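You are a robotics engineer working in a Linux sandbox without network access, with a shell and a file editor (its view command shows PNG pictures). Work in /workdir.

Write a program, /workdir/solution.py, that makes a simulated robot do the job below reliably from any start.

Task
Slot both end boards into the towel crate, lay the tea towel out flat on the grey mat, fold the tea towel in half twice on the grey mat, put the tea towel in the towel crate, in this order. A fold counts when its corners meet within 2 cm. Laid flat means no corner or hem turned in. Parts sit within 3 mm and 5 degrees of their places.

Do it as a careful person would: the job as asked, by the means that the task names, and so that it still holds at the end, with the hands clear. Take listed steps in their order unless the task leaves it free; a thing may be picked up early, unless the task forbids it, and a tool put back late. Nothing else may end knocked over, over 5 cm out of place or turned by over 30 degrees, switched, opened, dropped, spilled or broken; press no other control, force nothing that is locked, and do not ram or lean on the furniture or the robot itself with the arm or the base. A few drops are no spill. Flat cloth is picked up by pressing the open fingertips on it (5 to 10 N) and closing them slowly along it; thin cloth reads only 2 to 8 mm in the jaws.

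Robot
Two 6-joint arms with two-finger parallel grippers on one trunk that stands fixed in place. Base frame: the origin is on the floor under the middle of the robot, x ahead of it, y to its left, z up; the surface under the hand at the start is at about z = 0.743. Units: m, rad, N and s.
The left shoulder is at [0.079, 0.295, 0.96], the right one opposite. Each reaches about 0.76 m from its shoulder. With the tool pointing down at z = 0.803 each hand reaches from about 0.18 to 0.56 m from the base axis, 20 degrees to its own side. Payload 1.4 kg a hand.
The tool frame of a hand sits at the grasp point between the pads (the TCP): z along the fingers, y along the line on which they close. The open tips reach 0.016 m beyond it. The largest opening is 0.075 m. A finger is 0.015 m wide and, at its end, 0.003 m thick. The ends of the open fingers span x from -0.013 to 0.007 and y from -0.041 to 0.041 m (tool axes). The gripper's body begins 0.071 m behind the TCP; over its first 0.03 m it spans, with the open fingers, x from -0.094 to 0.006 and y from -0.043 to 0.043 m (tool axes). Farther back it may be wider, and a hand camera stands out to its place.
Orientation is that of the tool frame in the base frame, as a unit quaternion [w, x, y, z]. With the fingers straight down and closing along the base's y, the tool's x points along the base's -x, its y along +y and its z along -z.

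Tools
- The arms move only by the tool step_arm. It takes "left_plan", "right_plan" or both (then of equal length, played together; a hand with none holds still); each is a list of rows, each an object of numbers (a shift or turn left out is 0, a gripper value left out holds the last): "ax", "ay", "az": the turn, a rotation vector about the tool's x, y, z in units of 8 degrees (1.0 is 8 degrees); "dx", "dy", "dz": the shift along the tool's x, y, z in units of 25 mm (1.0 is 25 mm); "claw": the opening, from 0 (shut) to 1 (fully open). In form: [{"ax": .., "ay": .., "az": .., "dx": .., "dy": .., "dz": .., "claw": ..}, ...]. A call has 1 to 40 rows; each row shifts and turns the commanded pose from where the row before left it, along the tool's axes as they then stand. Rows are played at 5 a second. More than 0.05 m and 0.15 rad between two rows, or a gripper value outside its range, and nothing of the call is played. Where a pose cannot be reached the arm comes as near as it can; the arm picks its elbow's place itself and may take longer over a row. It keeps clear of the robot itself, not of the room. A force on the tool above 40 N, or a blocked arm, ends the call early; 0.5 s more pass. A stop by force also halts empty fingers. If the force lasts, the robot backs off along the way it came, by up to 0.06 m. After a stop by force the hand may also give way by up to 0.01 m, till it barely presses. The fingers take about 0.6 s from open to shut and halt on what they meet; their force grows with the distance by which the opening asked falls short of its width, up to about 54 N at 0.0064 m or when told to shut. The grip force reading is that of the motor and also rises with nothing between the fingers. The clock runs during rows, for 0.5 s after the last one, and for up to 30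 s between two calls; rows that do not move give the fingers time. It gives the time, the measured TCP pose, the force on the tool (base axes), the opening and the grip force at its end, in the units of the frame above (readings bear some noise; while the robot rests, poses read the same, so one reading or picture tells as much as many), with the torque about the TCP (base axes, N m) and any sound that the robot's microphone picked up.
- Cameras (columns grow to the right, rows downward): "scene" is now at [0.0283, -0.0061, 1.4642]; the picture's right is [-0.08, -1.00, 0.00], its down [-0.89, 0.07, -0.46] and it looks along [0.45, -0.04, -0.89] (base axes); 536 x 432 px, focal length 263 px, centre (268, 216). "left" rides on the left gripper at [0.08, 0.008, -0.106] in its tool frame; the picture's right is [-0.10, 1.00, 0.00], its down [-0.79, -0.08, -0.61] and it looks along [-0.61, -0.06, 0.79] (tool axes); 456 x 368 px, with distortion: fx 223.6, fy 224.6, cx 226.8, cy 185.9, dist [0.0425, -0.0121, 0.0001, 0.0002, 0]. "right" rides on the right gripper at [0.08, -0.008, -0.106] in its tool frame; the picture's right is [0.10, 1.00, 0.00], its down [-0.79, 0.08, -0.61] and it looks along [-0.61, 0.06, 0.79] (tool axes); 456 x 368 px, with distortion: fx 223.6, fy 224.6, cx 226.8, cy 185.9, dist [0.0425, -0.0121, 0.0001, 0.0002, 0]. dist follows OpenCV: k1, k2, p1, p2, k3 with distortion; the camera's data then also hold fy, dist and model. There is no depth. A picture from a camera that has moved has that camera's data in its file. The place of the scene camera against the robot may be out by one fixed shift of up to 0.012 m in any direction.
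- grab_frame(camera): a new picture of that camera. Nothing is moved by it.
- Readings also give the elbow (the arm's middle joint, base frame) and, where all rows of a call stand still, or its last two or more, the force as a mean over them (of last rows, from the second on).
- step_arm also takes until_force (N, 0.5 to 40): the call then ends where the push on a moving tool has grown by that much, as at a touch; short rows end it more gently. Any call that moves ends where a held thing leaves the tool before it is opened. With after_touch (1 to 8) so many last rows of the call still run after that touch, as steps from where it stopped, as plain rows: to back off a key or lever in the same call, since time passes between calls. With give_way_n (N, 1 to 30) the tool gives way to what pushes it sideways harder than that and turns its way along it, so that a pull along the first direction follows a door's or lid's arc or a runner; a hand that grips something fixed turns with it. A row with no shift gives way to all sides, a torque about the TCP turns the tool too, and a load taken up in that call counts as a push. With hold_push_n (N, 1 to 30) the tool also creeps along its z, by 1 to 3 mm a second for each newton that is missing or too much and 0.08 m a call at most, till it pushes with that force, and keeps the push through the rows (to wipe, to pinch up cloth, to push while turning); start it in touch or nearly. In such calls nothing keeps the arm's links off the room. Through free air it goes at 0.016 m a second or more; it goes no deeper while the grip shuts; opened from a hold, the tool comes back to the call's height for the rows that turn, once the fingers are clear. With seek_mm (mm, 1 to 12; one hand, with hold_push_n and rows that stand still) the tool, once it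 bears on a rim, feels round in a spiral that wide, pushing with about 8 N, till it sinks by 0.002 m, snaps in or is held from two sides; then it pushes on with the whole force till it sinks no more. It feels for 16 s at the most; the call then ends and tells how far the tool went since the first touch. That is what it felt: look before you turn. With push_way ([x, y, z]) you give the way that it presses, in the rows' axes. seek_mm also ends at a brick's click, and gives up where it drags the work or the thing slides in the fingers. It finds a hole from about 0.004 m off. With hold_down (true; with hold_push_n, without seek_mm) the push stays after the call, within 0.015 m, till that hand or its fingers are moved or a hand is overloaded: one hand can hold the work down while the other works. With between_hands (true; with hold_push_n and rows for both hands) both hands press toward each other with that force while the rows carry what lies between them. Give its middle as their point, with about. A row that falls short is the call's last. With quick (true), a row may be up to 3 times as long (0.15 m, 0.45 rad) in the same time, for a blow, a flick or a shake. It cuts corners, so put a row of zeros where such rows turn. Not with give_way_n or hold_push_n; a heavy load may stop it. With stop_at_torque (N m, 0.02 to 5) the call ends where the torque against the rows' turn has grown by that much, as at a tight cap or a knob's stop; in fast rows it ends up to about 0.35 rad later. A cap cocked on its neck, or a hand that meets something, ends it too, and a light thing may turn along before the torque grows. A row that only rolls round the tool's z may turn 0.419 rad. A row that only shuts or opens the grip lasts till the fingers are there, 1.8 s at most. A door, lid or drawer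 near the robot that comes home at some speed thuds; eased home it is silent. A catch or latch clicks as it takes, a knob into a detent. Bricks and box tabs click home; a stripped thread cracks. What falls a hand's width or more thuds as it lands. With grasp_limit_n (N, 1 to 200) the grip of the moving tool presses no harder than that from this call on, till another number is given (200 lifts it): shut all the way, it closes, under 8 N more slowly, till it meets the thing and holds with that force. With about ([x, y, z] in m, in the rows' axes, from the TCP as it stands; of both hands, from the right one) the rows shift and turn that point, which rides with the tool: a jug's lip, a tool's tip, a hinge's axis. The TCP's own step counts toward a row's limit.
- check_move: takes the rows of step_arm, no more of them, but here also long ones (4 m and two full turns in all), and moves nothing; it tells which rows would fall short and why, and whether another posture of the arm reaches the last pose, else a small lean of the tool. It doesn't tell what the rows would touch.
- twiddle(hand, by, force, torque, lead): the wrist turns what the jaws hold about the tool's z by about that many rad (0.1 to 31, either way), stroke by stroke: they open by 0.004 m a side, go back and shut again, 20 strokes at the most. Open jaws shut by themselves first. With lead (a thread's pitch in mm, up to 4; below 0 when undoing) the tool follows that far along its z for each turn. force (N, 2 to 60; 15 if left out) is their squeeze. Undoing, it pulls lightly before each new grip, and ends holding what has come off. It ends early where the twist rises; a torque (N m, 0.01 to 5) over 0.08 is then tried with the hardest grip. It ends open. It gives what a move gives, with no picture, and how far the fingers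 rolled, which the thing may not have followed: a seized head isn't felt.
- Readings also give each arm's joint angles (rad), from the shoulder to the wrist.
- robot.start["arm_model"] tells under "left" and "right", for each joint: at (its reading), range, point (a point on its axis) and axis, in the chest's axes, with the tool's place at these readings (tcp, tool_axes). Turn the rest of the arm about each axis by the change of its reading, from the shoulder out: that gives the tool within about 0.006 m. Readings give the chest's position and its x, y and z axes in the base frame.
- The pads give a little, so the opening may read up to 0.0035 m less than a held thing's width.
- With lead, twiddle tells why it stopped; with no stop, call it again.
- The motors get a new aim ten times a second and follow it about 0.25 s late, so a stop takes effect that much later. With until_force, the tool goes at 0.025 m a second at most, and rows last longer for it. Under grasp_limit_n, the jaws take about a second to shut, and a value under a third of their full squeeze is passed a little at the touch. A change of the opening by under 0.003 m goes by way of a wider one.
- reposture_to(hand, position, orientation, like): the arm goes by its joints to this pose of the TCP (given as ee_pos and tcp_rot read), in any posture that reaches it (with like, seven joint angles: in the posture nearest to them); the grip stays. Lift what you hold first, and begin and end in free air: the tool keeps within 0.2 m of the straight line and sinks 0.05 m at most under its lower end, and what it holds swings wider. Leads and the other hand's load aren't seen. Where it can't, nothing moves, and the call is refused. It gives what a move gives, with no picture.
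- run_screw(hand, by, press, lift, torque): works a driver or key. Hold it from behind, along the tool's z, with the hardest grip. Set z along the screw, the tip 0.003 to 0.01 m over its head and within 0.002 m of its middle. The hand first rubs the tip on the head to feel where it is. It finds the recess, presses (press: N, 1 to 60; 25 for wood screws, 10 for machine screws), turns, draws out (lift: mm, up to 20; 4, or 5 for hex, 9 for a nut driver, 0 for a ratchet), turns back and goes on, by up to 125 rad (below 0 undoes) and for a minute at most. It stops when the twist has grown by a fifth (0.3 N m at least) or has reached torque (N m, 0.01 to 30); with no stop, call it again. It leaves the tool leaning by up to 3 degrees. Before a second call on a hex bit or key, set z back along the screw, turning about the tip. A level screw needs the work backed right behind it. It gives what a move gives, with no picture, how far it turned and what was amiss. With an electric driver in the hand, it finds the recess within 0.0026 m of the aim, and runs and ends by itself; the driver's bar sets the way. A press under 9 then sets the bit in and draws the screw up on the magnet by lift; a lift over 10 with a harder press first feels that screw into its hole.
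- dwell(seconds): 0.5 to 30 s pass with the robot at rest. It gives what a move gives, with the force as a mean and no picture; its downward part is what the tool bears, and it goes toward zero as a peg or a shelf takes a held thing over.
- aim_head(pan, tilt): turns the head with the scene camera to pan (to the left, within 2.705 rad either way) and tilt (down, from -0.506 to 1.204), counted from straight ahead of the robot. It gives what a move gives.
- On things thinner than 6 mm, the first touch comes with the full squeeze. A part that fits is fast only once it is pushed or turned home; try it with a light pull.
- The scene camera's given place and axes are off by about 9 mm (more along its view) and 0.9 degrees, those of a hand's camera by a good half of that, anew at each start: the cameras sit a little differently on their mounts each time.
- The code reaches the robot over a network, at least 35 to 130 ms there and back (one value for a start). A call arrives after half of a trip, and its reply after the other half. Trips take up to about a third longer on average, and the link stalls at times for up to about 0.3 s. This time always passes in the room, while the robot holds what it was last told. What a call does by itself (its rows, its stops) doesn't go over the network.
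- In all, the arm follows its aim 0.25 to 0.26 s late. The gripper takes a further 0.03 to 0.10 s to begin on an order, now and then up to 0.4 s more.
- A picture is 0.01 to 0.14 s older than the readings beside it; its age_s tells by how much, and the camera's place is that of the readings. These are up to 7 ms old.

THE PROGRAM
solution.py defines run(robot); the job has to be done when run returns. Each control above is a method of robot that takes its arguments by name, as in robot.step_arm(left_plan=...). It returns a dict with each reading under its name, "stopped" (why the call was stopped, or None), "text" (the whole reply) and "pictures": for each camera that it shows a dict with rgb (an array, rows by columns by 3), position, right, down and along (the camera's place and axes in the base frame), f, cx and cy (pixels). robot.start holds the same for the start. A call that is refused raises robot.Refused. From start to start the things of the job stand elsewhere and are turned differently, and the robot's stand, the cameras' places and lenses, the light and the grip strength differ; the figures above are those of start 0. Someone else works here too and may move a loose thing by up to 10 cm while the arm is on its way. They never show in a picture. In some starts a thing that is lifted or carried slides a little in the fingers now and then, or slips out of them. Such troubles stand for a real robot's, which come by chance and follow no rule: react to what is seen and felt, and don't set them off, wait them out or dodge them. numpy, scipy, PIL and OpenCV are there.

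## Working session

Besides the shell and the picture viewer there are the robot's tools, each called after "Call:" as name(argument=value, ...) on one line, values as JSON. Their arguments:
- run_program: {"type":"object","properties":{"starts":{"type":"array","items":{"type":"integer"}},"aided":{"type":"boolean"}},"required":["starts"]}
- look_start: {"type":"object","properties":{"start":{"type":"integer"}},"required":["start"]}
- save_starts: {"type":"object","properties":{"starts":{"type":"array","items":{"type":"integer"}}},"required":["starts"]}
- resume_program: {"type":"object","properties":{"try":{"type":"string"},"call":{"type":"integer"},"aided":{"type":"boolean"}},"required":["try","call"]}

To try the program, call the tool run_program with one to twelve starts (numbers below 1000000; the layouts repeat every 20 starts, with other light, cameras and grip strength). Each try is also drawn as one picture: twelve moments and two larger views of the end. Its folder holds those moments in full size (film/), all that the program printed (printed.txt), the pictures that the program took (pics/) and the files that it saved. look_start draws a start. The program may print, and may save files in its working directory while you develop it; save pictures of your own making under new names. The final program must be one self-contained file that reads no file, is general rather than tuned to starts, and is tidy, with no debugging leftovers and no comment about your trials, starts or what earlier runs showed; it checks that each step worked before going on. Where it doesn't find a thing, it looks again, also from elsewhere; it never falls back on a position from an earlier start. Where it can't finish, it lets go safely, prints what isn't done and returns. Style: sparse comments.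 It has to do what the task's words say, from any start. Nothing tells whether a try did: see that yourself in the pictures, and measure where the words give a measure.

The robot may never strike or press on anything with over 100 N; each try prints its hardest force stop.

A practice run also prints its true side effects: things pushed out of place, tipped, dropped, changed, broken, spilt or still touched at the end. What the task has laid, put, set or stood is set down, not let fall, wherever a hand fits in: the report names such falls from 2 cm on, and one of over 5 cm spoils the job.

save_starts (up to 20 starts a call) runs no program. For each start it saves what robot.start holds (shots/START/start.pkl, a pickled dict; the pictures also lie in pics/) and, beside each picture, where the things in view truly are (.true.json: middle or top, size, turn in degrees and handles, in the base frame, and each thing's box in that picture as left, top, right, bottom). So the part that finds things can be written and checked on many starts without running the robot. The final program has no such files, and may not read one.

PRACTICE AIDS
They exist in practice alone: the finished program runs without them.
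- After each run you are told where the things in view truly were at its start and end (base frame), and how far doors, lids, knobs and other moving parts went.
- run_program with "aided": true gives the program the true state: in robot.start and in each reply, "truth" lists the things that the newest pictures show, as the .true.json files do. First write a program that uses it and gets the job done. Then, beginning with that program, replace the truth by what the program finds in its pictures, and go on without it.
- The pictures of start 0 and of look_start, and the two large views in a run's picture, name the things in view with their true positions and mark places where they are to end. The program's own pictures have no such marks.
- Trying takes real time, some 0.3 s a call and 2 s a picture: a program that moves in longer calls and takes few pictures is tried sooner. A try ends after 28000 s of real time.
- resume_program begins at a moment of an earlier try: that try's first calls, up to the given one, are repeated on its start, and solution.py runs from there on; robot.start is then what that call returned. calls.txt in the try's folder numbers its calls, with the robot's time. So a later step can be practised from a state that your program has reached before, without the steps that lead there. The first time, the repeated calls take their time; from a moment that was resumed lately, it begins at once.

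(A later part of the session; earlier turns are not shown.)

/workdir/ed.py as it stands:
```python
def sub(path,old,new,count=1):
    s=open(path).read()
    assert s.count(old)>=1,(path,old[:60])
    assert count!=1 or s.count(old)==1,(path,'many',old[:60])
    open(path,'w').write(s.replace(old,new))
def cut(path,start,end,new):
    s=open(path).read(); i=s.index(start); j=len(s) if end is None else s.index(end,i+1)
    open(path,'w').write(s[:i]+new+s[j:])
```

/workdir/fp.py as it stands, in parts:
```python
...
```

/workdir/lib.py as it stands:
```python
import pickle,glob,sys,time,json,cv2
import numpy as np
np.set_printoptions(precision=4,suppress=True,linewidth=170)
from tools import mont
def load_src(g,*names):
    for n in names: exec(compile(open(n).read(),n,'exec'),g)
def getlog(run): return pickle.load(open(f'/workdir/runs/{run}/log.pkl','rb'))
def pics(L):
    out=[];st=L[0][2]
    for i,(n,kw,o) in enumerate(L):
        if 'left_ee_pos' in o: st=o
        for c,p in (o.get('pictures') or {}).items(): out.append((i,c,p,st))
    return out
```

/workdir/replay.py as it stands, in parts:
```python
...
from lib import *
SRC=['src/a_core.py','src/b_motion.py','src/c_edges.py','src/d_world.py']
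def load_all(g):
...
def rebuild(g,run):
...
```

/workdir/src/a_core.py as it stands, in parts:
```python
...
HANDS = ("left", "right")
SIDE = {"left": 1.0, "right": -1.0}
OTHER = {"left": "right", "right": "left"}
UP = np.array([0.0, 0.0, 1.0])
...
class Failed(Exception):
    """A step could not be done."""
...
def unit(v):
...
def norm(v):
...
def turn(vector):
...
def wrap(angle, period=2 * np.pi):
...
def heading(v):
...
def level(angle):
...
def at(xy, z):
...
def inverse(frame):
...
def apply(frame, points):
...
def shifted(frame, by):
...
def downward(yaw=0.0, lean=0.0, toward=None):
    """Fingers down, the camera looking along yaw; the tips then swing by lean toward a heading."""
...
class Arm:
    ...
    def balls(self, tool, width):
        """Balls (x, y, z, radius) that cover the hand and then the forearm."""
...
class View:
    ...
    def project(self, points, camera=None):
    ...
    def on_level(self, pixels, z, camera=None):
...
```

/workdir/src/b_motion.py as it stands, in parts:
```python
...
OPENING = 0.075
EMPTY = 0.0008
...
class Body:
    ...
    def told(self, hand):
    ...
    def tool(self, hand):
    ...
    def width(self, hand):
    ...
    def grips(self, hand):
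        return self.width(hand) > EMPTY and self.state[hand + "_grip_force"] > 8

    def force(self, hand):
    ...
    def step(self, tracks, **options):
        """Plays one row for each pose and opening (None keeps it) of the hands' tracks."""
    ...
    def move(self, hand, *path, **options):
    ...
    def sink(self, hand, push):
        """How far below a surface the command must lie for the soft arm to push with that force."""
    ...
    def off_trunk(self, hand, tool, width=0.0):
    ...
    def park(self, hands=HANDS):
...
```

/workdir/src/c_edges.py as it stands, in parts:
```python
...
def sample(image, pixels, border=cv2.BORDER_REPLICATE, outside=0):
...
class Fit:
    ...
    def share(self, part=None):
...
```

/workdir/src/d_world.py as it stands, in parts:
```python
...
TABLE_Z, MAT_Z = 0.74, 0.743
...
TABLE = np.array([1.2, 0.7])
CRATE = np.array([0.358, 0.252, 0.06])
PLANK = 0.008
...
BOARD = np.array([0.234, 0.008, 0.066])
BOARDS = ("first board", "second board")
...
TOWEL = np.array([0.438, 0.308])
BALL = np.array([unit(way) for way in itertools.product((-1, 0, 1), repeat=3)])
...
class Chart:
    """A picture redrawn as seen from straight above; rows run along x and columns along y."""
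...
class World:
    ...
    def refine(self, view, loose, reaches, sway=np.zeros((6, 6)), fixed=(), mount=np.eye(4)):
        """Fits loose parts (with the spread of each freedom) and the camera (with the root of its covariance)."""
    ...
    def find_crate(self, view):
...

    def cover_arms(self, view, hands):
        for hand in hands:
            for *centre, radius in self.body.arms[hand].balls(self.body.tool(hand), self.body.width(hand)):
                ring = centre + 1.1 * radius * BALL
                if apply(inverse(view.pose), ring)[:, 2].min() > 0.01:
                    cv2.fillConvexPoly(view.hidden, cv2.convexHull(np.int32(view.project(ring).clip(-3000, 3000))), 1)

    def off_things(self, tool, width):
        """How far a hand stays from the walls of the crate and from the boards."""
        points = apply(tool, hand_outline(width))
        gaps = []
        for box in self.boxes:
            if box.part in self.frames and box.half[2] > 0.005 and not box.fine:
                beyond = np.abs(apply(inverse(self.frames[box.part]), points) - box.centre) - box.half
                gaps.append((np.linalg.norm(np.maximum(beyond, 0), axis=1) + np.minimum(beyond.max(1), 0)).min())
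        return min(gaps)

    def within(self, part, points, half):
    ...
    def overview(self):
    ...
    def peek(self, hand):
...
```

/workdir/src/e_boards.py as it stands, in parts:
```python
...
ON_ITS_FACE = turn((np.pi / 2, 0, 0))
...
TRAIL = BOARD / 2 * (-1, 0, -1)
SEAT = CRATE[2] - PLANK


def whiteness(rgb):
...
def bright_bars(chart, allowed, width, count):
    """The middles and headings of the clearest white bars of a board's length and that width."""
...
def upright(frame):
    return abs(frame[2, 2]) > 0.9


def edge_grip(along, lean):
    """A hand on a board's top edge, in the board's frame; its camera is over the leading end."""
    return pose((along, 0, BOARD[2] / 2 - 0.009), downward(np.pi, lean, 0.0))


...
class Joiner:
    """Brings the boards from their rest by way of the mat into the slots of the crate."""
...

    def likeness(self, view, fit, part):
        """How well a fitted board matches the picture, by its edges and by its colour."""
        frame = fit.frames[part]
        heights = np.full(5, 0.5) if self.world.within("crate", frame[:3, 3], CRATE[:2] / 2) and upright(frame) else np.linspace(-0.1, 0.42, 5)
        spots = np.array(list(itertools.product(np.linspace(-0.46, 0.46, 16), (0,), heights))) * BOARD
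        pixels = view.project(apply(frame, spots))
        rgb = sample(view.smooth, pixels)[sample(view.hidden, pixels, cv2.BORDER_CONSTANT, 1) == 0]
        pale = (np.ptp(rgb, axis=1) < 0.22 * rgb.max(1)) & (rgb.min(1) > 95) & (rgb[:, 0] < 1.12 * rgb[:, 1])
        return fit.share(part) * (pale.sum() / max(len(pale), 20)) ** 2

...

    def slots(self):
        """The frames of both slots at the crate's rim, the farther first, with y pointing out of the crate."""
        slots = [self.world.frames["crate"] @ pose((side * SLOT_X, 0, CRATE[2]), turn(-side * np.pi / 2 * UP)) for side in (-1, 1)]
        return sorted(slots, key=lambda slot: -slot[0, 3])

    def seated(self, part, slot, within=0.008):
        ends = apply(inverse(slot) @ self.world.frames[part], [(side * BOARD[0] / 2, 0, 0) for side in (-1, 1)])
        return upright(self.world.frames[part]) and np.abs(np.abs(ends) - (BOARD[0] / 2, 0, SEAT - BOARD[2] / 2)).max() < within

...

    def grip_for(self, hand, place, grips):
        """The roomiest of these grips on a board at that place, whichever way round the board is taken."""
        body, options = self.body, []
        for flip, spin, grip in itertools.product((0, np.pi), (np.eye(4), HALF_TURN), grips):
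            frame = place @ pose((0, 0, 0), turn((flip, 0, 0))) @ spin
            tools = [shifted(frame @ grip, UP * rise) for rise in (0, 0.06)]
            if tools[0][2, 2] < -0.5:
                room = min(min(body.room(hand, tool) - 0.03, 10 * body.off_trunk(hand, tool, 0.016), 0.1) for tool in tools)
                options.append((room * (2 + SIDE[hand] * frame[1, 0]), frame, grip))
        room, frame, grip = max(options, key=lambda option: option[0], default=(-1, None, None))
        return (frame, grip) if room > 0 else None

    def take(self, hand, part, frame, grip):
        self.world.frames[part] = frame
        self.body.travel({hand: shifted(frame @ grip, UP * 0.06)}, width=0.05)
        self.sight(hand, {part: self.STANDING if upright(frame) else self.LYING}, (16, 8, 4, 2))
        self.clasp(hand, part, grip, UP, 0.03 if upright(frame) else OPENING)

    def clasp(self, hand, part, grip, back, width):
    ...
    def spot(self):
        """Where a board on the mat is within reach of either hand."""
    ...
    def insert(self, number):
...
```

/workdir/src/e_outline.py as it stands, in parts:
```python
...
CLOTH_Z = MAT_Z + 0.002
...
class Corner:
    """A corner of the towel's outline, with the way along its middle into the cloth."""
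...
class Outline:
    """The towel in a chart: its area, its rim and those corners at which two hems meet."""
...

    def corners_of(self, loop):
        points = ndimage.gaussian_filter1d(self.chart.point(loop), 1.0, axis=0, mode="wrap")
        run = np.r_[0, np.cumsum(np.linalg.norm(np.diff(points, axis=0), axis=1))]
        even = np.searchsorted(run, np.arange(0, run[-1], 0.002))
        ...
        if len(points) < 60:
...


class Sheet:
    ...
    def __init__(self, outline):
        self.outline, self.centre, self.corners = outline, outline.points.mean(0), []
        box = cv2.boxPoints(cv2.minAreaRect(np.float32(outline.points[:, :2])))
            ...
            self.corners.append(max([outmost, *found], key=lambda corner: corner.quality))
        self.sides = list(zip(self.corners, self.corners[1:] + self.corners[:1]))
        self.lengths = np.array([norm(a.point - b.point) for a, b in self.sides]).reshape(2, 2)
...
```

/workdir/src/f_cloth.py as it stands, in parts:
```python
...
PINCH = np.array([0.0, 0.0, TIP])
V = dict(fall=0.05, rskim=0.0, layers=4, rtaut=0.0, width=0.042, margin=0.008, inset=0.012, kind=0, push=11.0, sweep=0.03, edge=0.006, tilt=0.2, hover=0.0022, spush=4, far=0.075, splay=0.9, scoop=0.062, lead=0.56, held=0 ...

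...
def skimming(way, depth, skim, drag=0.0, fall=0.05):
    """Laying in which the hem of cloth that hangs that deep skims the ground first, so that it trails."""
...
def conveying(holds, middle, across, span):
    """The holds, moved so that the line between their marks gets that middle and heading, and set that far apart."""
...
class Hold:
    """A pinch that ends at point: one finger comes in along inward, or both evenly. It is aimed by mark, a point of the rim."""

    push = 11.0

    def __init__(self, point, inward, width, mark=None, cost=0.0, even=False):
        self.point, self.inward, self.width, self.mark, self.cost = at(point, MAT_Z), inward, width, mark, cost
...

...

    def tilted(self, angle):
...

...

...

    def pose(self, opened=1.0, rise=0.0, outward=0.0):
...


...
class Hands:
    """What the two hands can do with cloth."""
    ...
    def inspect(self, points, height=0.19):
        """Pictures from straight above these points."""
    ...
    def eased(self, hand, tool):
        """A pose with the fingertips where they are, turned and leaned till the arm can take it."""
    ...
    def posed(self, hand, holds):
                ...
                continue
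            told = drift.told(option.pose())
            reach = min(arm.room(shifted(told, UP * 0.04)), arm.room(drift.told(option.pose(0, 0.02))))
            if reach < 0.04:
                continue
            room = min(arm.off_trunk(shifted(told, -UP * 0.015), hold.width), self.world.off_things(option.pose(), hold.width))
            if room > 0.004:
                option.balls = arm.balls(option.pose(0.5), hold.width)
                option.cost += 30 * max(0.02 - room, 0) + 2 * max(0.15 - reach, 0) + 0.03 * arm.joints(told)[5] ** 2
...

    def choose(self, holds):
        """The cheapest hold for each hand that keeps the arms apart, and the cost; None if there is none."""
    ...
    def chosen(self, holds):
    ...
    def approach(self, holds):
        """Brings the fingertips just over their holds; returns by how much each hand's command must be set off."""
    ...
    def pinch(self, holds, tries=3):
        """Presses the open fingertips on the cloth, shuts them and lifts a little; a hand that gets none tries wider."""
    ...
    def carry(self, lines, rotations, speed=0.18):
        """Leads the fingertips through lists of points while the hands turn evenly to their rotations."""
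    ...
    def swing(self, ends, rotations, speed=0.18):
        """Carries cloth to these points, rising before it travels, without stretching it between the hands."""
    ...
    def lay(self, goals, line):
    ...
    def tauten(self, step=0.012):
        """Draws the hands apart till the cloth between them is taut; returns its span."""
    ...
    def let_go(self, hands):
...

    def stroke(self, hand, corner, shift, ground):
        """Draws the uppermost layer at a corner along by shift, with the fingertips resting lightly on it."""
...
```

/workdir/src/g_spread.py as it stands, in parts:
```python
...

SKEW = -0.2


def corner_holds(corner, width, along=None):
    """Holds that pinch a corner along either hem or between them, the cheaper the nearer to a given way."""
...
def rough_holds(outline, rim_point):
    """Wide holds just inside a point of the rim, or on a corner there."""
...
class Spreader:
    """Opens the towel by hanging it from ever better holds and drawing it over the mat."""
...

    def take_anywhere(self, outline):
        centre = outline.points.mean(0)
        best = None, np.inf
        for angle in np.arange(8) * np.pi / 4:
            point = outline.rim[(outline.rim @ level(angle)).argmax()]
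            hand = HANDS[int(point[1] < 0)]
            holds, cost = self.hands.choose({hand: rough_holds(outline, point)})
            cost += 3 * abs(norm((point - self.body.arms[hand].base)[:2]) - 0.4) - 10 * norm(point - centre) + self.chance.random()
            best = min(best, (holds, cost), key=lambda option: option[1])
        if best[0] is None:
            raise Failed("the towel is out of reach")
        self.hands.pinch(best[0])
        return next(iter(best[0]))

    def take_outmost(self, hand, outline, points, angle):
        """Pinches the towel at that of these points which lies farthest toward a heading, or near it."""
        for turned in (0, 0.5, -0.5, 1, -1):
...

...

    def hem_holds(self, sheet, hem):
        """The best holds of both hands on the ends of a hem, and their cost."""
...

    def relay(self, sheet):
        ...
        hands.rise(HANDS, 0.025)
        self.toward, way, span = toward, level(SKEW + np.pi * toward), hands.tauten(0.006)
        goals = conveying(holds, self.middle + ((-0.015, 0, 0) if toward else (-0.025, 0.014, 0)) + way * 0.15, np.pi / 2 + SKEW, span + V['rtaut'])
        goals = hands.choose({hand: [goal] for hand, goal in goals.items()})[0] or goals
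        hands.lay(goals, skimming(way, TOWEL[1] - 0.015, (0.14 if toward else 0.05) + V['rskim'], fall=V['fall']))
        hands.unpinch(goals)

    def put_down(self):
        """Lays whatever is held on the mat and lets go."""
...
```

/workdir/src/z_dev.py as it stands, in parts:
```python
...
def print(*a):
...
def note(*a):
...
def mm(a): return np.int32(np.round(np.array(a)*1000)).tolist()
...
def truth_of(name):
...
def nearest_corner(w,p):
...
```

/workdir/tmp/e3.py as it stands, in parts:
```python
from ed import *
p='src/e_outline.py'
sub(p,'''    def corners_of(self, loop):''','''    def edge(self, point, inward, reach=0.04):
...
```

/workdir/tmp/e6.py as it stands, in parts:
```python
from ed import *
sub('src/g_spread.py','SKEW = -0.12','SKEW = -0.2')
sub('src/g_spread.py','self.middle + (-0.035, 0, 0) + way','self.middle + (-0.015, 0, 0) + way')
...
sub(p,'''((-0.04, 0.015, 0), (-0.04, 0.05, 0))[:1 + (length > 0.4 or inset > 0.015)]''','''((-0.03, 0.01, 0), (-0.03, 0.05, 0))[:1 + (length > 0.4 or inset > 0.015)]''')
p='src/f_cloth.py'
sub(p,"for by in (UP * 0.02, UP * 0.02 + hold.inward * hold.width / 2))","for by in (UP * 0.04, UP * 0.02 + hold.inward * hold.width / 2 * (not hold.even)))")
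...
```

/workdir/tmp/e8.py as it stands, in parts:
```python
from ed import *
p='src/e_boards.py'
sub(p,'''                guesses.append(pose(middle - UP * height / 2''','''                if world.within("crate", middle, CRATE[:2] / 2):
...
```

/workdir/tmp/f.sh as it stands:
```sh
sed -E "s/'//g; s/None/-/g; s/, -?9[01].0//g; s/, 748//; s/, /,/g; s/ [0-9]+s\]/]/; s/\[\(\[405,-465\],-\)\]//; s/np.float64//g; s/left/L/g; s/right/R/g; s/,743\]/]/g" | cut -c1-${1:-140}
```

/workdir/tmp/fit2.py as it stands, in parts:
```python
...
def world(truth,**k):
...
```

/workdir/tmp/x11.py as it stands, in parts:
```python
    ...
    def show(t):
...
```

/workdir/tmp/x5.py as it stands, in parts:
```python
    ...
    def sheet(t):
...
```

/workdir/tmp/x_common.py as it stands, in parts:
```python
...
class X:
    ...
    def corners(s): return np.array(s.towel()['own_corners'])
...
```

```bash
cd /workdir && cp -r src src_040 && cat > tmp/e.py <<'E'
from ed import *
sub('src/b_motion.py','''        return self.width(hand) > EMPTY and self.state[hand + "_grip_force"] > 8''','''        return self.width(hand) > EMPTY and (self.width(hand) < 0.01 or self.state[hand + "_grip_force"] > 3)''')
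f='src/f_cloth.py'
sub(f,'''    push = 11.0

''','''    push, sweep = 11.0, np.zeros(3)

''')
sub(f,'''            told = drift.told(option.pose())
            reach = min(arm.room(shifted(told, UP * 0.04)), arm.room(drift.told(option.pose(0, 0.02))))
            if reach < 0.04:
                continue
            room = min(arm.off_trunk(shifted(told, -UP * 0.015), hold.width), self.world.off_things(option.pose(), hold.width))
''','''            told = drift.told(option.pose())
            reach = min(arm.room(shifted(told, UP * 0.04)), arm.room(drift.told(shifted(option.pose(0, 0.02), hold.sweep))))
            if reach < 0.04:
                continue
            room = min(min(arm.off_trunk(shifted(told, on - UP * 0.015), hold.width), self.world.off_things(shifted(option.pose(), on), hold.width))
                       for on in np.unique([0 * hold.sweep, hold.sweep], axis=0))
''')
cut(f,'    def stroke(self',None,'''    def stroke(self, hand, point, shift, ground=MAT_Z, push=2):
        """Draws the uppermost layer at a point along by shift, with the fingertips resting lightly on it."""
        body = self.body
        holds = [Hold(point, level(angle), 0.015, even=True) for angle in np.arange(6) * np.pi / 6]
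        for hold in holds:
            hold.point[2], hold.sweep = ground, shift
        hold = self.chosen({hand: holds})[hand]
        offset, low = self.approach({hand: hold})[hand], -body.sink(hand, push)
        body.step({hand: [(shifted(hold.pose(1, rise), offset), None) for rise in (0.008, 0, low, low)]})
        start, way = self.tip(hand), unit(shift)
        lead, missing = norm(shift) + 0.004, norm(shift)
        while missing > 0.002 and lead < norm(shift) + 0.04:
            body.move(hand, self.eased(hand, shifted(hold.pose(1, low), offset + lead * way)), speed=0.05)
            missing = norm(shift) - (self.tip(hand) - start) @ way
            lead += max(missing, 0.004)
        here = body.tool(hand)
        note('stroke', hand, mm(point[:2]), mm(shift[:2]), mm(self.tip(hand) - start), mm(lead), body.force(hand))
        body.step({hand: [(self.eased(hand, shifted(here, UP * rise)), None) for rise in (low, 0.01, 0.025, 0.045, 0.06)]})
''')
g='src/g_spread.py'
sub(g,'SKEW = -0.2\n\n\n','')
cut(g,'    def take_anywhere','    def take_outmost','''    def take_anywhere(self, outline):
        """Pinches the clearest corner, or else a place that sticks out far."""
        centre, best = outline.points.mean(0), (None, np.inf)
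        places = [(corner.point, 6 * corner.quality) for corner in outline.corners if corner.quality > 0.45]
        places += [(outline.rim[(outline.rim @ level(angle)).argmax()], 0.0) for angle in np.arange(8) * np.pi / 4]
        for point, worth in places:
            hand = HANDS[int(point[1] < 0)]
            holds, cost = self.hands.choose({hand: rough_holds(outline, point)})
            cost += 2 * abs(norm((point - self.body.arms[hand].base)[:2]) - 0.4) - 40 * min(norm(point - centre), 0.13) - worth + self.chance.random()
            best = min(best, (holds, cost), key=lambda option: option[1])
        if best[0] is None:
            raise Failed("the towel is out of reach")
        self.hands.pinch(best[0])
        return next(iter(best[0]))

''')
cut(g,'    def take_outmost','    def hem_holds','''    def take_outmost(self, hand, outline, angle):
        """Pinches the towel where it reaches farthest toward a heading, or near there."""
        for turned in (0, 0.5, -0.5, 1, -1):
            holds, _ = self.hands.choose({hand: rough_holds(outline, outline.rim[(outline.rim @ level(angle + turned)).argmax()])})
            if holds:
                return self.hands.pinch(holds)
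        raise Failed("the towel is out of reach")

    def trail(self, hand):
        """Hangs the towel from one hand and draws it over the mat; the other hand takes the corner that trails."""
        hands, side, y = self.hands, SIDE[hand], self.middle[1]
        start = hands.tip(hand)
        hands.carry({hand: [at(start, max(start[2], 0.9)), (0.45, (start[1] + y + side * 0.2) / 2, 1.13), (0.46, y + side * 0.1, 1.27),
                            (0.46, y - side * 0.06, 1.25)]}, {hand: downward(-side * 0.7)}, 0.22)
        hands.carry({hand: [(0.46, y + side * 0.09, 1.19), (0.44, y + side * 0.26, 1.07), (0.42, y + side * 0.39, 0.92)]}, {hand: downward()}, 0.17)
        for _ in range(3):
            outline, tip = hands.outline(), hands.tip(hand)
            short = side * y - (side * outline.rim[:, 1]).min()
            if short < 0.0 or abs(tip[1]) > 0.5:
                break
            hands.carry({hand: [tip + (0, side * (short + 0.04), 0)]}, {hand: downward()}, 0.12)
        self.take_outmost(OTHER[hand], outline, -side * np.pi / 2)

    def drape(self):
        """Hangs the towel taut between both hands and lays it over the mat toward the robot; returns its span."""
        hands, (x, y, _) = self.hands, self.middle
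        half = max(hands.span() / 2 - 0.003, 0.08)
        hands.swing({hand: np.array([x + 0.04, y + SIDE[hand] * half, 1.1]) for hand in HANDS}, dict.fromkeys(HANDS, downward()))
        span = hands.tauten()
        goals = {hand: Hold((x - 0.135, y + 0.01 + SIDE[hand] * min(span, 0.46) / 2), level(0), 0) for hand in HANDS}
        for goal in goals.values():
            goal.rotation = downward()
        hands.lay(goals, skimming(level(np.pi), TOWEL[1] - 0.03, 0.09, 0.04))
        return span

    def neighbour(self, outline):
        """The hand that is to change its hold, and its corner: the end of a long hem that runs on top to the other hand."""
        options = []
        for hand, corner in itertools.product(HANDS, outline.corners):
            hem = at(self.hands.tip(OTHER[hand]), CLOTH_Z) - corner.point
            if hem[0] < -0.09 and norm(hem) > 0.33:
                inside = np.cross(UP, unit(hem)) * np.sign(np.cross(hem, corner.inward)[2])
                weave = outline.weave(corner.point + hem / 2 + 0.045 * inside, 0.055)
                options.append(((weave * np.exp(-4j * heading(hem))).real + 0.5 * corner.quality, hand, corner))
        note('neighbours', [(round(a, 2), h, mm(c.point[:2]), round(c.quality, 2)) for a, h, c in options])
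        return max(options, key=lambda option: option[0], default=(0, None, None))[1:]

    def open_up(self, outline):
        """One try to get from any heap, by way of two opposite corners, to a towel that lies about open."""
        hands = self.hands
        self.trail(self.take_anywhere(outline))
        if self.drape() > 0.39:
            outline = hands.outline()
            hand, corner = self.neighbour(outline)
            if hand and outline.area < 0.75 * TOWEL.prod():
                hands.let_go([hand])
                hands.pinch(hands.chosen({hand: rough_holds(outline, corner.point)}))
                self.drape()
        hands.let_go(HANDS)
        self.toward = True

''')
sub(g,'''level(SKEW + np.pi * toward), hands.tauten(0.006)
        goals = conveying(holds, self.middle + ((-0.015, 0, 0) if toward else (-0.025, 0.014, 0)) + way * 0.15, np.pi / 2 + SKEW, span + V['rtaut'])''',
'''level(V['skew'] + np.pi * toward), hands.tauten(0.006)
        goals = conveying(holds, self.middle + (0, 0.01, 0) + way * 0.15, np.pi / 2 + V['skew'], span + V['rtaut'])''')
sub(g,"(0.14 if toward else 0.05) + V['rskim']","0.14 if toward else 0.075")
cut(g,'    def put_down',None,'''    def untuck(self, hand, outline, due):
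        """Draws a corner that is turned in toward the middle, so that it comes to trail."""
        hands = self.hands
        nearest = outline.rim[np.linalg.norm(outline.rim - due.point, axis=1).argmin()]
        way, missing = unit(nearest - due.point + 0.02 * due.inward), min(norm(nearest - due.point), 0.045)
        note('untuck', hand, V['lift'], mm(missing))
        if V['lift']:
            ways = [level(heading(way) + turned) for turned in (0, 0.6, -0.6, 1.5)]
            mark = Corner(nearest, way, 0.0)
            hold = hands.chosen({hand: [Hold(nearest + (0.045 + missing) * way, other, 0.05, mark, -0.5 * abs(other @ way), even=True) for other in ways]})[hand]
            hands.pinch({hand: hold})
            free = 0.02 + 2 * missing
            hands.carry({hand: [hold.point + UP * (free + 0.015), hold.point + way * 0.01 + UP * (free + 0.015), hold.point + way * 0.04 + UP * (free - 0.02),
                                hold.point + way * (free + 0.04) + UP * 0.01]}, {hand: hold.rotation}, 0.1)
            hands.let_go([hand])
        else:
            hands.stroke(hand, nearest + (0.025 + missing) * way, (0.04 + 2 * missing) * way, push=V['spress'])

    def draw_out(self, hand, due):
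        """Looks at a corner from close by and strokes it to where it is due."""
        hands, near = self.hands, due.point + 0.06 * due.inward
        outline = Outline(Chart(hands.inspect({hand: near})[hand], CLOTH_Z, near, 0.26, 0.001))
        corner = outline.corner_toward(due.inward)
        note('draw', hand, round(corner.quality, 2), mm((due.point - corner.point)[:2]), nearest_corner(self.world, corner.point))
        hands.stroke(hand, corner.point + V['tip'] * corner.inward, at(due.point - corner.point, 0) - 0.005 * due.inward, push=V['spress'])

    def tidy(self, sheet):
        """Sets the worst corner right."""
        corner, due = max(zip(sheet.corners, sheet.due(TOWEL)), key=lambda pair: norm(pair[0].point - pair[1].point) + 0.03 * (pair[0].quality < 0.3))
        hand = HANDS[int(due.point[1] < sheet.centre[1])]
        if corner.quality < 0.3:
            self.hands.inspect({hand: due.point + 0.04 * due.inward})
            self.untuck(hand, sheet.outline, due)
        self.draw_out(hand, due)

    def put_down(self):
        """Lays whatever is held on the mat and lets go."""
        hands = self.hands
        held = [hand for hand in HANDS if hands.holds(hand)]
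        if len(held) == 1 and hands.tip(held[0])[2] > 0.8:
            hand = held[0]
            hands.let_go([OTHER[hand]])
            self.body.park([OTHER[hand]])
            line = np.linspace((0.45, self.middle[1] - SIDE[hand] * 0.05, 1.05), (0.4, self.middle[1] + SIDE[hand] * 0.2, 0.77), 4)
            hands.carry({hand: [at(hands.tip(hand), max(hands.tip(hand)[2], 0.95)), *line]}, {hand: downward()})
        elif held and max(hands.tip(hand)[2] for hand in held) > 0.8:
            self.drape()
        hands.let_go(HANDS)
''')
o='src/e_outline.py'
sub(o,'''    def corners_of(self''','''    def corner_toward(self, inward):
        """The outmost corner as met by one who comes along inward; a mere point of the rim has no quality."""
        if not len(self.points):
            raise Failed("the towel is not to be seen")
        outmost = Corner(self.points[(self.points @ inward).argmin()], inward, 0.0)
        found = [corner for corner in self.corners if corner.inward @ inward > 0.8 and norm(corner.point - outmost.point) < 0.04]
        return max([outmost, *found], key=lambda corner: corner.quality)

    def corners_of(self''')
cut(o,'        self.outline, self.centre, self.corners','        self.sides =','''        if not len(outline.points):
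            raise Failed("the towel is not to be seen")
        self.outline, self.centre = outline, outline.points.mean(0)
        box = cv2.boxPoints(cv2.minAreaRect(np.float32(outline.points[:, :2])))
        box = np.roll(box, int(norm(box[1] - box[0]) < norm(box[2] - box[1])), 0)
        self.corners = [outline.corner_toward(at(unit(unit(before - point) + unit(after - point)), 0))
                        for before, point, after in zip(np.roll(box, 1, 0), box, np.roll(box, -1, 0))]
''')
open(o,'a').write('''
    def due(self, size):
        """The corners of the rectangle of that size which best fits the clear corners."""
        seen = np.array([complex(*corner.point[:2]) for corner in self.corners])
        signs = np.array([-1, 1, 1, -1]), np.array([-1, -1, 1, 1]) * np.sign(((seen[2] - seen[1]) / (seen[1] - seen[0])).imag)
        ideal, weights = (signs[0] * size[0] + 1j * signs[1] * size[1]) / 2, np.array([min(corner.quality, 0.4) + 0.02 for corner in self.corners])
        ideal, middle = ideal - np.average(ideal, weights=weights), np.average(seen, weights=weights)
        spin = np.exp(1j * np.angle(weights @ ((seen - middle) * ideal.conj())))
        return [Corner(np.array([point.real, point.imag, CLOTH_Z]), level(np.angle(-spin * way)), 1.0)
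                for point, way in zip(middle + spin * ideal, signs[0] + 1j * signs[1])]
''')
sub(f,"V = dict(","V = dict(skew=0.0, lift=0, spress=4, tip=0.028, ")
E
python3 -c "import sys;sys.path.insert(0,'.');exec(open('tmp/e.py').read())"
cat > tmp/t51.py <<'E'
from replay import *
load_all(globals())
def true_frame(w):
    m=w.frames['mat']; h=heading(m[:3,0]); return m@pose([0,0,0],turn(UP*(wrap(h,np.pi/2)-h)))@pose([-.445,.07,-.74])
for s,i,top in [(8,395,'R'),(9,503,'L'),(11,373,'L'),(12,229,'L'),(14,173,'R'),(14,263,'R'),(14,306,'R'),(14,389,'R'),(16,410,'R'),(17,130,'L'),(16,361,'R'),(16,440,'L')]:
    L,b,w,goto=rebuild(globals(),f'040_start{s}'); goto(i); H=Hands(w); S=Spreader(H); o=H.outline()
    j=i-1
    while not ('left_plan' in L[j][1] and 'right_plan' in L[j][1]): j-=1
    goto(j,False); print(s,i,top,end=' '); S.neighbour(o)
E
./py tmp/t51.py | sed 's/np.float64//g'
```

```text
8 395 R neighbours [((-0.14), 'left', [488, 22], 0.39), ((1.24), 'right', [518, -154], 0.64)]
9 503 L neighbours [((1.25), 'left', [566, 57], 0.72), ((0.54), 'right', [526, -136], 0.81)]
11 373 L neighbours [((1.26), 'right', [528, -145], 0.67)]
12 229 L neighbours [((1.29), 'left', [492, 116], 0.83), ((0.15), 'right', [536, -135], 0.88)]
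14 173 R neighbours [((0.26), 'left', [514, 12], 0.81), ((1.26), 'right', [512, -159], 0.89)]
14 263 R neighbours [((0.13), 'left', [552, 62], 0.57), ((1.15), 'right', [488, -177], 0.56)]
14 306 R neighbours [((0.88), 'left', [517, 75], 0.94), ((1.22), 'right', [566, -98], 0.62)]
14 389 R neighbours [((1.08), 'right', [569, -97], 0.67)]
16 410 R neighbours [((0.68), 'left', [493, 36], 0.61)]
17 130 L neighbours [((1.33), 'left', [548, 48], 0.84), ((0.64), 'right', [520, -143], 0.83)]
16 361 R neighbours [((1.13), 'right', [464, -152], 0.66)]
16 440 L neighbours [((0.93), 'left', [546, 58], 0.58)]
```

```bash
cd /workdir && cat tmp/t42.py; sed -n 1,30p runs/040_start19/out.txt | cut -c1-230; ./py fp.py 4 1 040_start19:35,38,40,55 040_start17:46,49 040_start14:23,25
```

```text
from replay import *
import re
load_all(globals()); note=lambda *a:None
for run in sys.argv[1:]:
    L,b,w,goto=rebuild(globals(),run); J=Joiner(w)
    for l in open(f'runs/{run}/out.txt'):
        if '] boards' in l and ', 781]' in l.split('] [(')[-1]:
            i=int(l.split()[0][1:]); goto(i,False); parts=J.find(); out=[]
            for s in J.slots():
                for p in parts:
                    e=apply(inverse(s)@w.frames[p],[(k*BOARD[0]/2,0,0) for k in(-1,1)])
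                    if abs(e[:,1]).max()<.06: out.append((mm(e.mean(0)-(0,0,BOARD[2]/2-SEAT)),mm(e[0,1]-e[1,1]),int(upright(w.frames[p])),'ok' if J.seated(p,s) else 'NO'))
            m=w.frames['mat'][:3,3]; tc=re.findall(r'\[(\d+), (-4\d+), 781\]',l.split('] [(')[-1])
            print(run[4:],i,'crate',mm(w.frames['crate'][:2,3]-m[:2]+(.445,-.07)),len(tc),out)
[21 24s] drift left [0.74]
[21 24s] drift right [0.77]
[23 28s]   fits [(0.81, [270, 347, 776]), (0.88, [321, 344, 776])]
[23 28s]   fits [(0.81, [270, 347, 776])]
[23 28s] boards [[321, 344, 776], [270, 347, 776]] [0, 1] [([251, 337, 778], -95.0, 0), ([301, 332, 778], -95.0, 0)]
[25 36s]   sight {'first board': (47, 0.32)} [([251, 337, 778], -95.0, 0), ([301, 332, 778], -95.0, 0)] [([405, -465, 748], -90.0, None)]
[29 42s] took left 0.0077 [-3, 1, 1]
[32 49s] stood [2, 1, -5] [-2.2, 1.7, 1.5] [([252, 337, 778], -95.0, 0), ([379, 14, 779], -55.0, 2)]
[36 56s]   fits [(0.83, [271, 347, 776]), (0.16, [548, -413, 781])]
[36 56s]   fits [(0.16, [548, -413, 781])]
[36 56s] boards [[271, 347, 776]] [0, 1] [([252, 337, 778], -95.0, 0), ([378, 14, 776], -55.0, 0)]
[38 63s]   sight {'first board': (15, 0.1)} [([252, 337, 778], -95.0, 0), ([378, 14, 776], -55.0, 0)] [([405, -465, 748], -90.0, None)]
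[38 63s] failed the first board is not where it was expected
[40 69s]   fits [(0.83, [271, 347, 776]), (0.18, [504, 304, 748])]
[40 69s]   fits [(0.18, [504, 304, 748])]
[40 69s] boards [[271, 347, 776]] [0, 1] [([252, 337, 778], -95.0, 0), ([378, 14, 776], -55.0, 0)]
[42 75s]   sight {'first board': (49, 0.34)} [([252, 337, 778], -95.0, 0), ([378, 14, 776], -55.0, 0)] [([405, -465, 748], -90.0, None)]
[46 81s] took left 0.0073 [-2, 0, 0]
[49 88s] stood [2, 0, 53] [3.6, -3.1, 24.1] [([380, 16, 842], -55.0, 0), ([378, 15, 776], -55.0, 1)]
[53 96s]   fits [(0.16, [548, -414, 781]), (0.64, [449, 15, 776]), (0.3, [449, 25, 746])]
[53 96s]   fits [(0.16, [548, -414, 781])]
[53 96s] boards [[449, 15, 776]] [0, 1] [([380, 16, 842], -55.0, 0), ([378, 15, 776], -55.0, 0)]
[55 102s]   sight {'first board': (0, 0.0)} [([378, 14, 842], -55.0, 1), ([377, 14, 776], -55.0, 1)] [([405, -465, 748], -90.0, None)]
[55 102s] failed the first board is not where it was expected
[57 107s]   fits [(1.0, [366, 1, 748]), (1.0, [429, 46, 748])]
[57 107s]   fits [(1.0, [429, 46, 748])]
[57 107s] boards [[366, 1, 748], [429, 46, 748]] [0, 1] [([409, 36, 747], -54.0, 90), ([347, -7, 747], -55.0, 90)]
[59 114s]   sight {'second board': (85, 1.0)} [([409, 36, 747], -54.0, 90), ([347, -7, 747], -55.0, 90)] [([405, -465, 748], -90.0, None)]
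[63 120s] took left 0.0651 [3, 0, 4]
[70 135s] took right 0.0074 [0, 0, 1]
```

View /workdir/tmp/v.png

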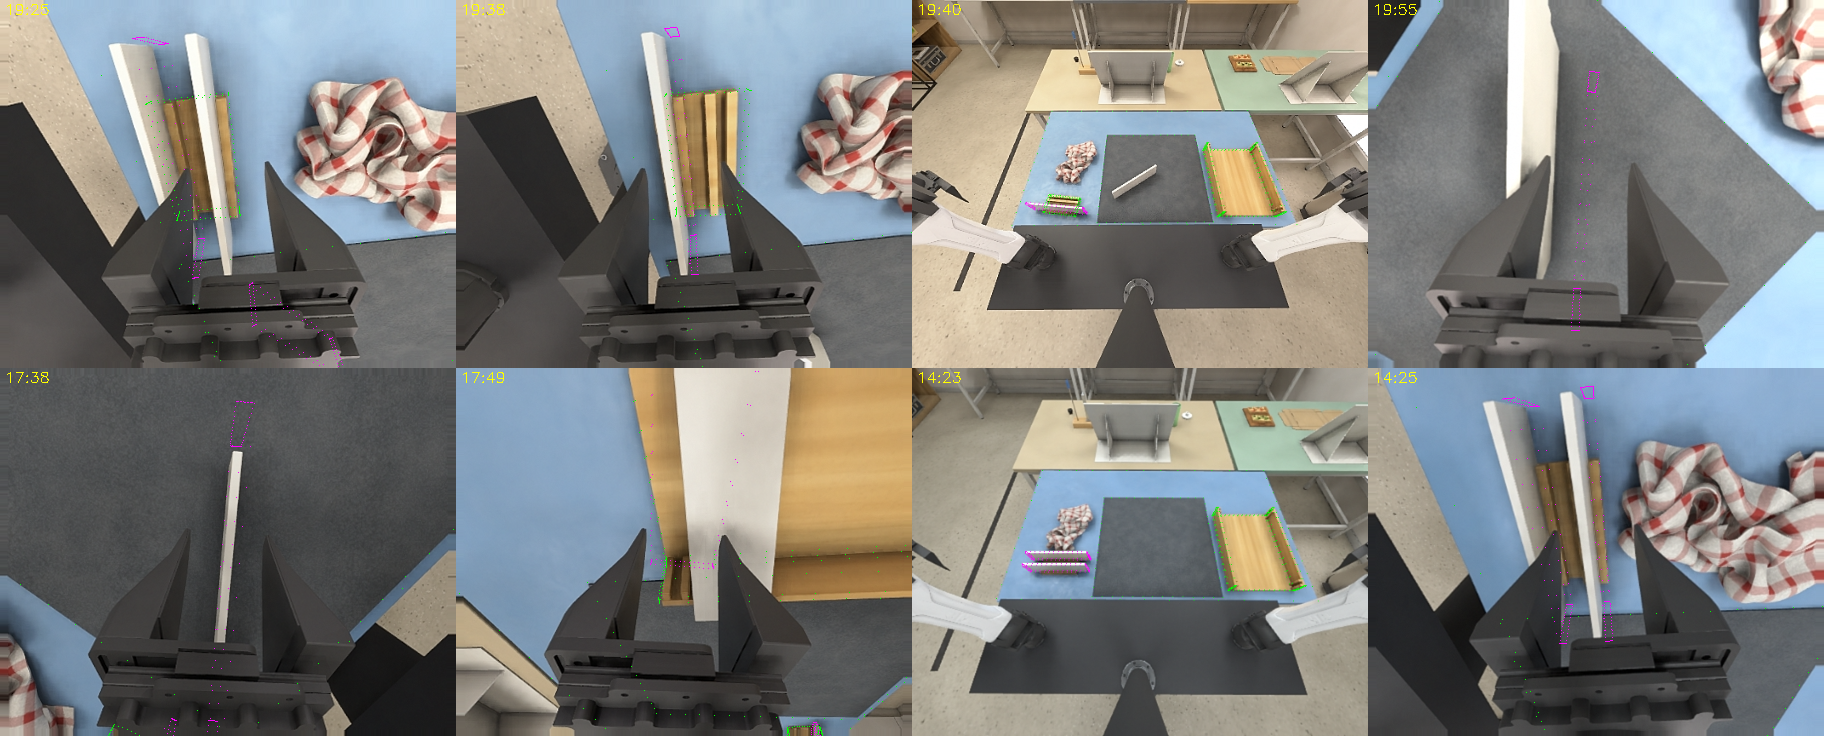

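```bash
cd /workdir && cat > tmp/t52.py <<'E'
from replay import *
load_all(globals())
for run,i in (('040_start19',36),('040_start17',36)):
    L,b,w,goto=rebuild(globals(),run); J=Joiner(w); view=goto(i); print(mm(w.frames['mat'][:3,3]),mm(w.frames['table'][:3,3]),heading(w.frames['mat'][:3,0]),heading(w.frames['table'][:3,0]),mm(w.head[:3,3]))
    for p in BOARDS: w.frames.pop(p,None)
    chart=Chart(view,MAT_Z+BOARD[2],w.frames['table'][:3,3],TABLE[::-1],.002)
    allowed=w.within("table", view.on_level(chart.pixels, TABLE_Z), TABLE / 2 - 0.025)
    for m,a in bright_bars(chart,allowed,BOARD[1],5):
        g=pose(m-UP*BOARD[2]/2,turn(a*UP)); w.frames[BOARDS[0]]=g; fit=w.refine(view,{BOARDS[0]:J.STANDING},(3,2,1.5)); f=fit.frames[BOARDS[0]]
        print(mm(m),round(np.degrees(a)),mm(f[:3,3]),round(fit.share(BOARDS[0]),2),round(J.likeness(view,fit,BOARDS[0]),2),sample(view.smooth,view.project(apply(f,[(0,0,0),(0,0,.02),(0,0,.033)]))).round().tolist())
E
./py tmp/t52.py
```

```text
[465, -61, 740] [561, -58, 740] 1.5763687692257502 1.5721401324029431 [1, 7, 9]
[363, -572, 809] 0 [363, -569, 776] 0.33 0.0 [[151.0, 118.0, 65.0], [162.0, 129.0, 73.0], [162.0, 143.0, 111.0]]
[271, 348, 809] 86 [271, 347, 776] 0.83 0.83 [[123.0, 126.0, 127.0], [177.0, 187.0, 192.0], [205.0, 218.0, 223.0]]
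[555, -410, 809] -88 [552, -416, 776] 0.43 0.17 [[203.0, 183.0, 131.0], [194.0, 168.0, 115.0], [180.0, 171.0, 145.0]]
[435, -300, 809] 0 [435, -295, 776] 0.31 0.0 [[98.0, 119.0, 141.0], [91.0, 117.0, 143.0], [95.0, 112.0, 128.0]]
[313, 322, 809] 86 [311, 322, 776] 0.51 0.01 [[97.0, 81.0, 48.0], [127.0, 121.0, 87.0], [187.0, 196.0, 172.0]]
[453, -70, 740] [547, -69, 740] 0.008791032077647762 -1.5621595910110138 [4, 1, 8]
[429, -583, 809] 0 [429, -580, 776] 0.79 0.0 [[146.0, 109.0, 58.0], [156.0, 116.0, 61.0], [197.0, 175.0, 139.0]]
[273, 317, 809] -80 [273, 318, 776] 0.89 0.89 [[111.0, 113.0, 111.0], [141.0, 147.0, 145.0], [224.0, 243.0, 249.0]]
[549, -415, 809] -88 [545, -418, 776] 0.39 0.0 [[234.0, 205.0, 141.0], [227.0, 194.0, 131.0], [205.0, 182.0, 142.0]]
[381, 9, 809] -54 [382, 11, 776] 1.0 1.0 [[138.0, 139.0, 135.0], [171.0, 177.0, 176.0], [226.0, 244.0, 252.0]]
[313, 321, 809] -80 [308, 320, 776] 0.44 0.0 [[192.0, 166.0, 118.0], [107.0, 82.0, 40.0], [208.0, 185.0, 144.0]]
```

```bash
cd /workdir && cat > tmp/e.py <<'E'
from ed import *
f='src/e_boards.py'
cut(f,'    def likeness(self','    def slots(self','''    def paleness(self, view, frame):
        """The share of a board at that place which has a board's colour in the picture."""
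        heights = np.full(5, 0.5) if self.world.within("crate", frame[:3, 3], CRATE[:2] / 2) and upright(frame) else np.linspace(-0.1, 0.42, 5)
        spots = np.array(list(itertools.product(np.linspace(-0.46, 0.46, 16), (0,), heights))) * BOARD
        pixels = view.project(apply(frame, spots))
        rgb = sample(view.smooth, pixels)[sample(view.hidden, pixels, cv2.BORDER_CONSTANT, 1) == 0]
        pale = (np.ptp(rgb, axis=1) < 0.22 * rgb.max(1)) & (rgb.min(1) > 95) & (rgb[:, 0] < 1.12 * rgb[:, 1])
        return pale.sum() / max(len(pale), 20)

    def guesses(self, view):
        """Where boards may be: in the slots, on the mat, or standing, lying or propped on the crate where white bars show."""
        world = self.world
        yield from (self.spot(), *(shifted(slot, UP * (BOARD[2] / 2 - SEAT)) for slot in self.slots()))
        for rotation, height, width, count in ((np.eye(3), BOARD[2], BOARD[1], 12), (ON_ITS_FACE, BOARD[1], BOARD[2], 5)):
            chart = Chart(view, MAT_Z + height, world.frames["table"][:3, 3], TABLE[::-1], 0.002)
            allowed = world.within("table", view.on_level(chart.pixels, TABLE_Z), TABLE / 2 - 0.025)
            for middle, angle in bright_bars(chart, allowed, width, count):
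                ground = TABLE_Z + PLANK if world.within("crate", middle, CRATE[:2] / 2) else MAT_Z
                for rise, roll, pitch in PROPPED[:None if world.within("crate", middle, CRATE[:2] / 2 + 0.1) else 1]:
                    centre = view.on_level(view.project(middle), ground + rise + height) - UP * height / 2
                    yield pose(centre, turn(angle * UP) @ turn((roll, pitch, 0)) @ rotation)

    def find(self):
        """Looks over the table; returns the boards that show."""
        world = self.world
        self.body.park()
        view = world.overview()
        for part in BOARDS:
            world.frames.pop(part, None)
        world.find_crate(view)
        guesses, found = [guess for guess in self.guesses(view) if self.paleness(view, guess) > 0.1], []
        for part in BOARDS:
            fits = []
            for guess in guesses:
                world.frames[part] = guess
                fit = world.refine(view, {part: self.freedom(guess)}, (3, 2, 1.5))
                frame = fit.frames[part]
                if all(norm(apply(inverse(world.frames[other]), frame[:3, 3]) / (5, 1, 2)) > 0.03 for other in found):
                    fits.append((fit.share(part) * self.paleness(view, frame) ** 2 - 0.2 * tilted(guess), frame))
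            fits.sort(key=lambda option: -option[0])
            note('  fits', [(round(float(a), 2), mm(f[:3, 3])) for a, f in fits if a > .15])
            if not fits or fits[0][0] < 0.3:
                world.frames.pop(part, None)
                break
            world.frames[part] = fits[0][1]
            world.cover(view, apply(fits[0][1], np.array(list(itertools.product((-0.5, 0.5), repeat=3))) * BOARD * (1, 1, 0.8)))
            found.append(part)
        return found

    def freedom(self, frame):
        return self.STANDING if upright(frame) and not tilted(frame) else self.LYING

''')
sub(f,'''def edge_grip(''','''def tilted(frame):
    return np.abs(frame[2, :3]).max() < 0.99


def edge_grip(''')
sub(f,"return abs(frame[2, 2]) > 0.9","return abs(frame[2, 2]) > 0.65")
sub(f,"SEAT = CRATE[2] - PLANK\n","SEAT = CRATE[2] - PLANK\nPROPPED = [(0, 0, 0), (0.026, 0, 0.22), (0.026, 0, -0.22), (0.01, 0.7, 0), (0.01, -0.7, 0), (SEAT, 0, 0)]\n")
cut(f,'    def seated(self','    def grip_for','''    def seated(self, part, slot):
        ends = apply(inverse(slot) @ self.world.frames[part], [(side * BOARD[0] / 2, 0, 0) for side in (-1, 1)])
        off = np.abs(ends + (0, 0, SEAT - BOARD[2] / 2)) - (BOARD[0] / 2, 0, 0)
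        return upright(self.world.frames[part]) and (np.abs(off) < (0.025, 0.008, 0.008)).all()

    def sight(self, hand, loose, reaches, starts=({},)):
        """Refits loose parts in a hand's camera, and sets them where they lie as seen from that hand."""
        world, fits = self.world, []
        view = world.peek(hand)
        for start in starts:
            world.frames.update(start)
            fits.append(world.refine(view, loose, reaches))
        fit = max(fits, key=lambda fit: fit.share() * min(fit.count(), 80))
        note('  sight', {part: (fit.count(part), round(float(fit.share(part)), 2)) for part in loose}, truth_of('end board'), truth_of('towel crate')[:1])
        for part in loose:
            if fit.count(part) < 15 or fit.share(part) < 0.25:
                raise Failed(f"the {part} is not where it was expected")
        back = self.body.tool(hand) @ world.mount[hand] @ inverse(view.pose)
        world.frames.update({part: back @ fit.frames[part] for part in loose})

''')
sub(f,'''        self.sight(hand, {part: self.STANDING if upright(frame) else self.LYING}, (16, 8, 4, 2))
        self.clasp(hand, part, grip, UP, 0.03 if upright(frame) else OPENING)''','''        starts = [{part: shifted(frame, along * frame[:3, 0] + across * np.cross(UP, frame[:3, 0]))}
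                  for along in (0, 0.025, -0.025) for across in (0, 0.009, -0.009, 0.018, -0.018)]
        self.sight(hand, {part: self.freedom(frame)}, (12, 6, 3, 2), starts)
        self.clasp(hand, part, grip, UP, 0.03 if upright(frame) else OPENING)''')
d='src/d_world.py'
cut(d,'    def cover_arms','    def off_things','''    @staticmethod
    def cover(view, points):
        if apply(inverse(view.pose), points)[:, 2].min() > 0.01:
            cv2.fillConvexPoly(view.hidden, cv2.convexHull(np.int32(view.project(points).clip(-3000, 3000))), 1)

    def cover_arms(self, view, hands):
        for hand in hands:
            for *centre, radius in self.body.arms[hand].balls(self.body.tool(hand), self.body.width(hand)):
                self.cover(view, centre + 1.1 * radius * BALL)

''')
E
python3 -c "import sys;sys.path.insert(0,'.');exec(open('tmp/e.py').read())"
cat > tmp/t53.py <<'E'
# replays find at every 'boards' note and compares with the truth
from replay import *
import re
load_all(globals()); N=[]; note=lambda *a:N.append(a)
def true_frame(w):
    m=w.frames['mat']; h=heading(m[:3,0]); return m@pose([0,0,0],turn(UP*(wrap(h,np.pi/2)-h)))@pose([-.445,.07,-.74])
n=0;T=0
for run in sys.argv[1:]:
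    L,b,w,goto=rebuild(globals(),run); J=Joiner(w); last=None
    for l in open(f'runs/{run}/out.txt'):
        if '] boards' in l:
            tr=eval('[('+l.split('] [(')[-1])
            if tr==last: continue
            last=tr; i=int(l.split()[0][1:]); goto(i,False); N.clear(); t=time.time(); parts=J.find(); T+=time.time()-t; n+=1
            P=[apply(inverse(true_frame(w)),w.frames[p][:3,3])*1000 for p in parts]
            err=[min([norm(p-t[0]) for p in P],default=999) for t in tr]
            st=sum(any(J.seated(p,s) for p in parts) for s in J.slots()); ts=sum(t[0][2]==781 and t[2]==0 for t in tr)
            if max(err)>15 or st!=ts: print(run[4:],i,tr,np.int32(P).tolist(),'seated',st,ts,[x[1][:3] for x in N])
print(n,T/n)
E
./py tmp/t53.py 040_start{8,9,10,11,12,13,14,15,16,17,18,19} | sed 's/, /,/g'
```

```text
start11 175 [([240,-465,781],-90.0,180),([570,-466,781],-90.0,0)] [[238,-456,780],[569,-459,780]] seated 2 1 [[(0.73,[249,-456,781]),(0.73,[249,-456,781]),(0.68,[581,-461,781])],[(0.68,[581,-461,781]),(0.67,[581,-468,781]),(0.64,[537,-426,833])]]
start15 128 [([407,-21,784],-23.0,0),([282,-328,784],157.0,0)] [[403,-19,781],[280,-328,781]] seated 1 0 [[(0.7,[411,-13,781]),(0.68,[413,-14,781]),(0.67,[285,-321,781])],[(0.67,[285,-321,781]),(0.62,[304,-329,781]),(0.56,[277,-301,833])]]
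start15 157 [([407,-21,784],-23.0,0),([281,-327,784],158.0,0)] [[278,-327,781],[404,-19,781]] seated 1 0 [[(0.73,[283,-320,781]),(0.7,[411,-13,781]),(0.68,[412,-13,781])],[(0.7,[411,-13,781]),(0.68,[412,-13,781]),(0.57,[398,-17,808])]]
start15 215 [([407,-21,784],-23.0,0),([281,-327,784],157.0,0)] [[279,-327,781],[403,-19,781]] seated 1 0 [[(0.73,[284,-320,781]),(0.7,[411,-13,781]),(0.68,[412,-13,781])],[(0.7,[411,-13,781]),(0.68,[412,-13,781]),(0.61,[398,-17,808])]]
start15 247 [([408,-21,784],-23.0,0),([280,-327,784],157.0,0)] [[403,-19,781],[280,-328,781]] seated 1 0 [[(0.7,[411,-13,781]),(0.68,[412,-13,781]),(0.67,[285,-321,781])],[(0.67,[285,-321,781]),(0.6,[304,-329,781]),(0.53,[277,-300,833])]]
start17 47 [([269,318,778],-79.0,0),([521,-444,780],-90.0,90)] [[268,320,775],[541,-464,753]] seated 0 0 [[(0.91,[273,318,776]),(0.63,[553,-464,753]),(0.5,[536,-447,776])],[(0.63,[553,-464,753]),(0.5,[536,-447,776]),(0.44,[516,-426,804])]]
start19 53 [([380,16,842],-55.0,0),([378,15,776],-55.0,0)] [[429,6,776]] seated 0 0 [[(0.64,[449,15,776]),(0.3,[449,25,746]),(0.21,[385,17,776])],[(0.21,[385,17,776]),(0.17,[536,-406,783]),(0.16,[548,-414,781])]]
start19 123 [([570,-466,781],90.0,180),([347,-7,747],-55.0,90)] [[347,-7,748],[525,-422,833]] seated 0 0 [[(1.0,[366,1,749]),(0.55,[547,-413,833]),(0.54,[593,-443,781])],[(0.55,[547,-413,833]),(0.54,[593,-443,781]),(0.49,[593,-457,781])]]
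start19 147 [([570,-466,781],90.0,180),([368,11,776],126.0,0)] [[368,11,776],[571,-459,781]] seated 1 0 [[(1.0,[387,20,776]),(1.0,[387,20,776]),(0.55,[593,-449,781])],[(0.55,[593,-449,781]),(0.53,[547,-414,833]),(0.51,[593,-457,781])]]Traceback (most recent call last):
  File "/workdir/tmp/t53.py", line 12, in <module>
    tr=eval('[('+l.split('] [(')[-1])
  File "<string>", line 1
    [([174 320s] boards [[260, -449, 781], [593, -449, 781]] [] []
             ^
SyntaxError: invalid decimal literal
```

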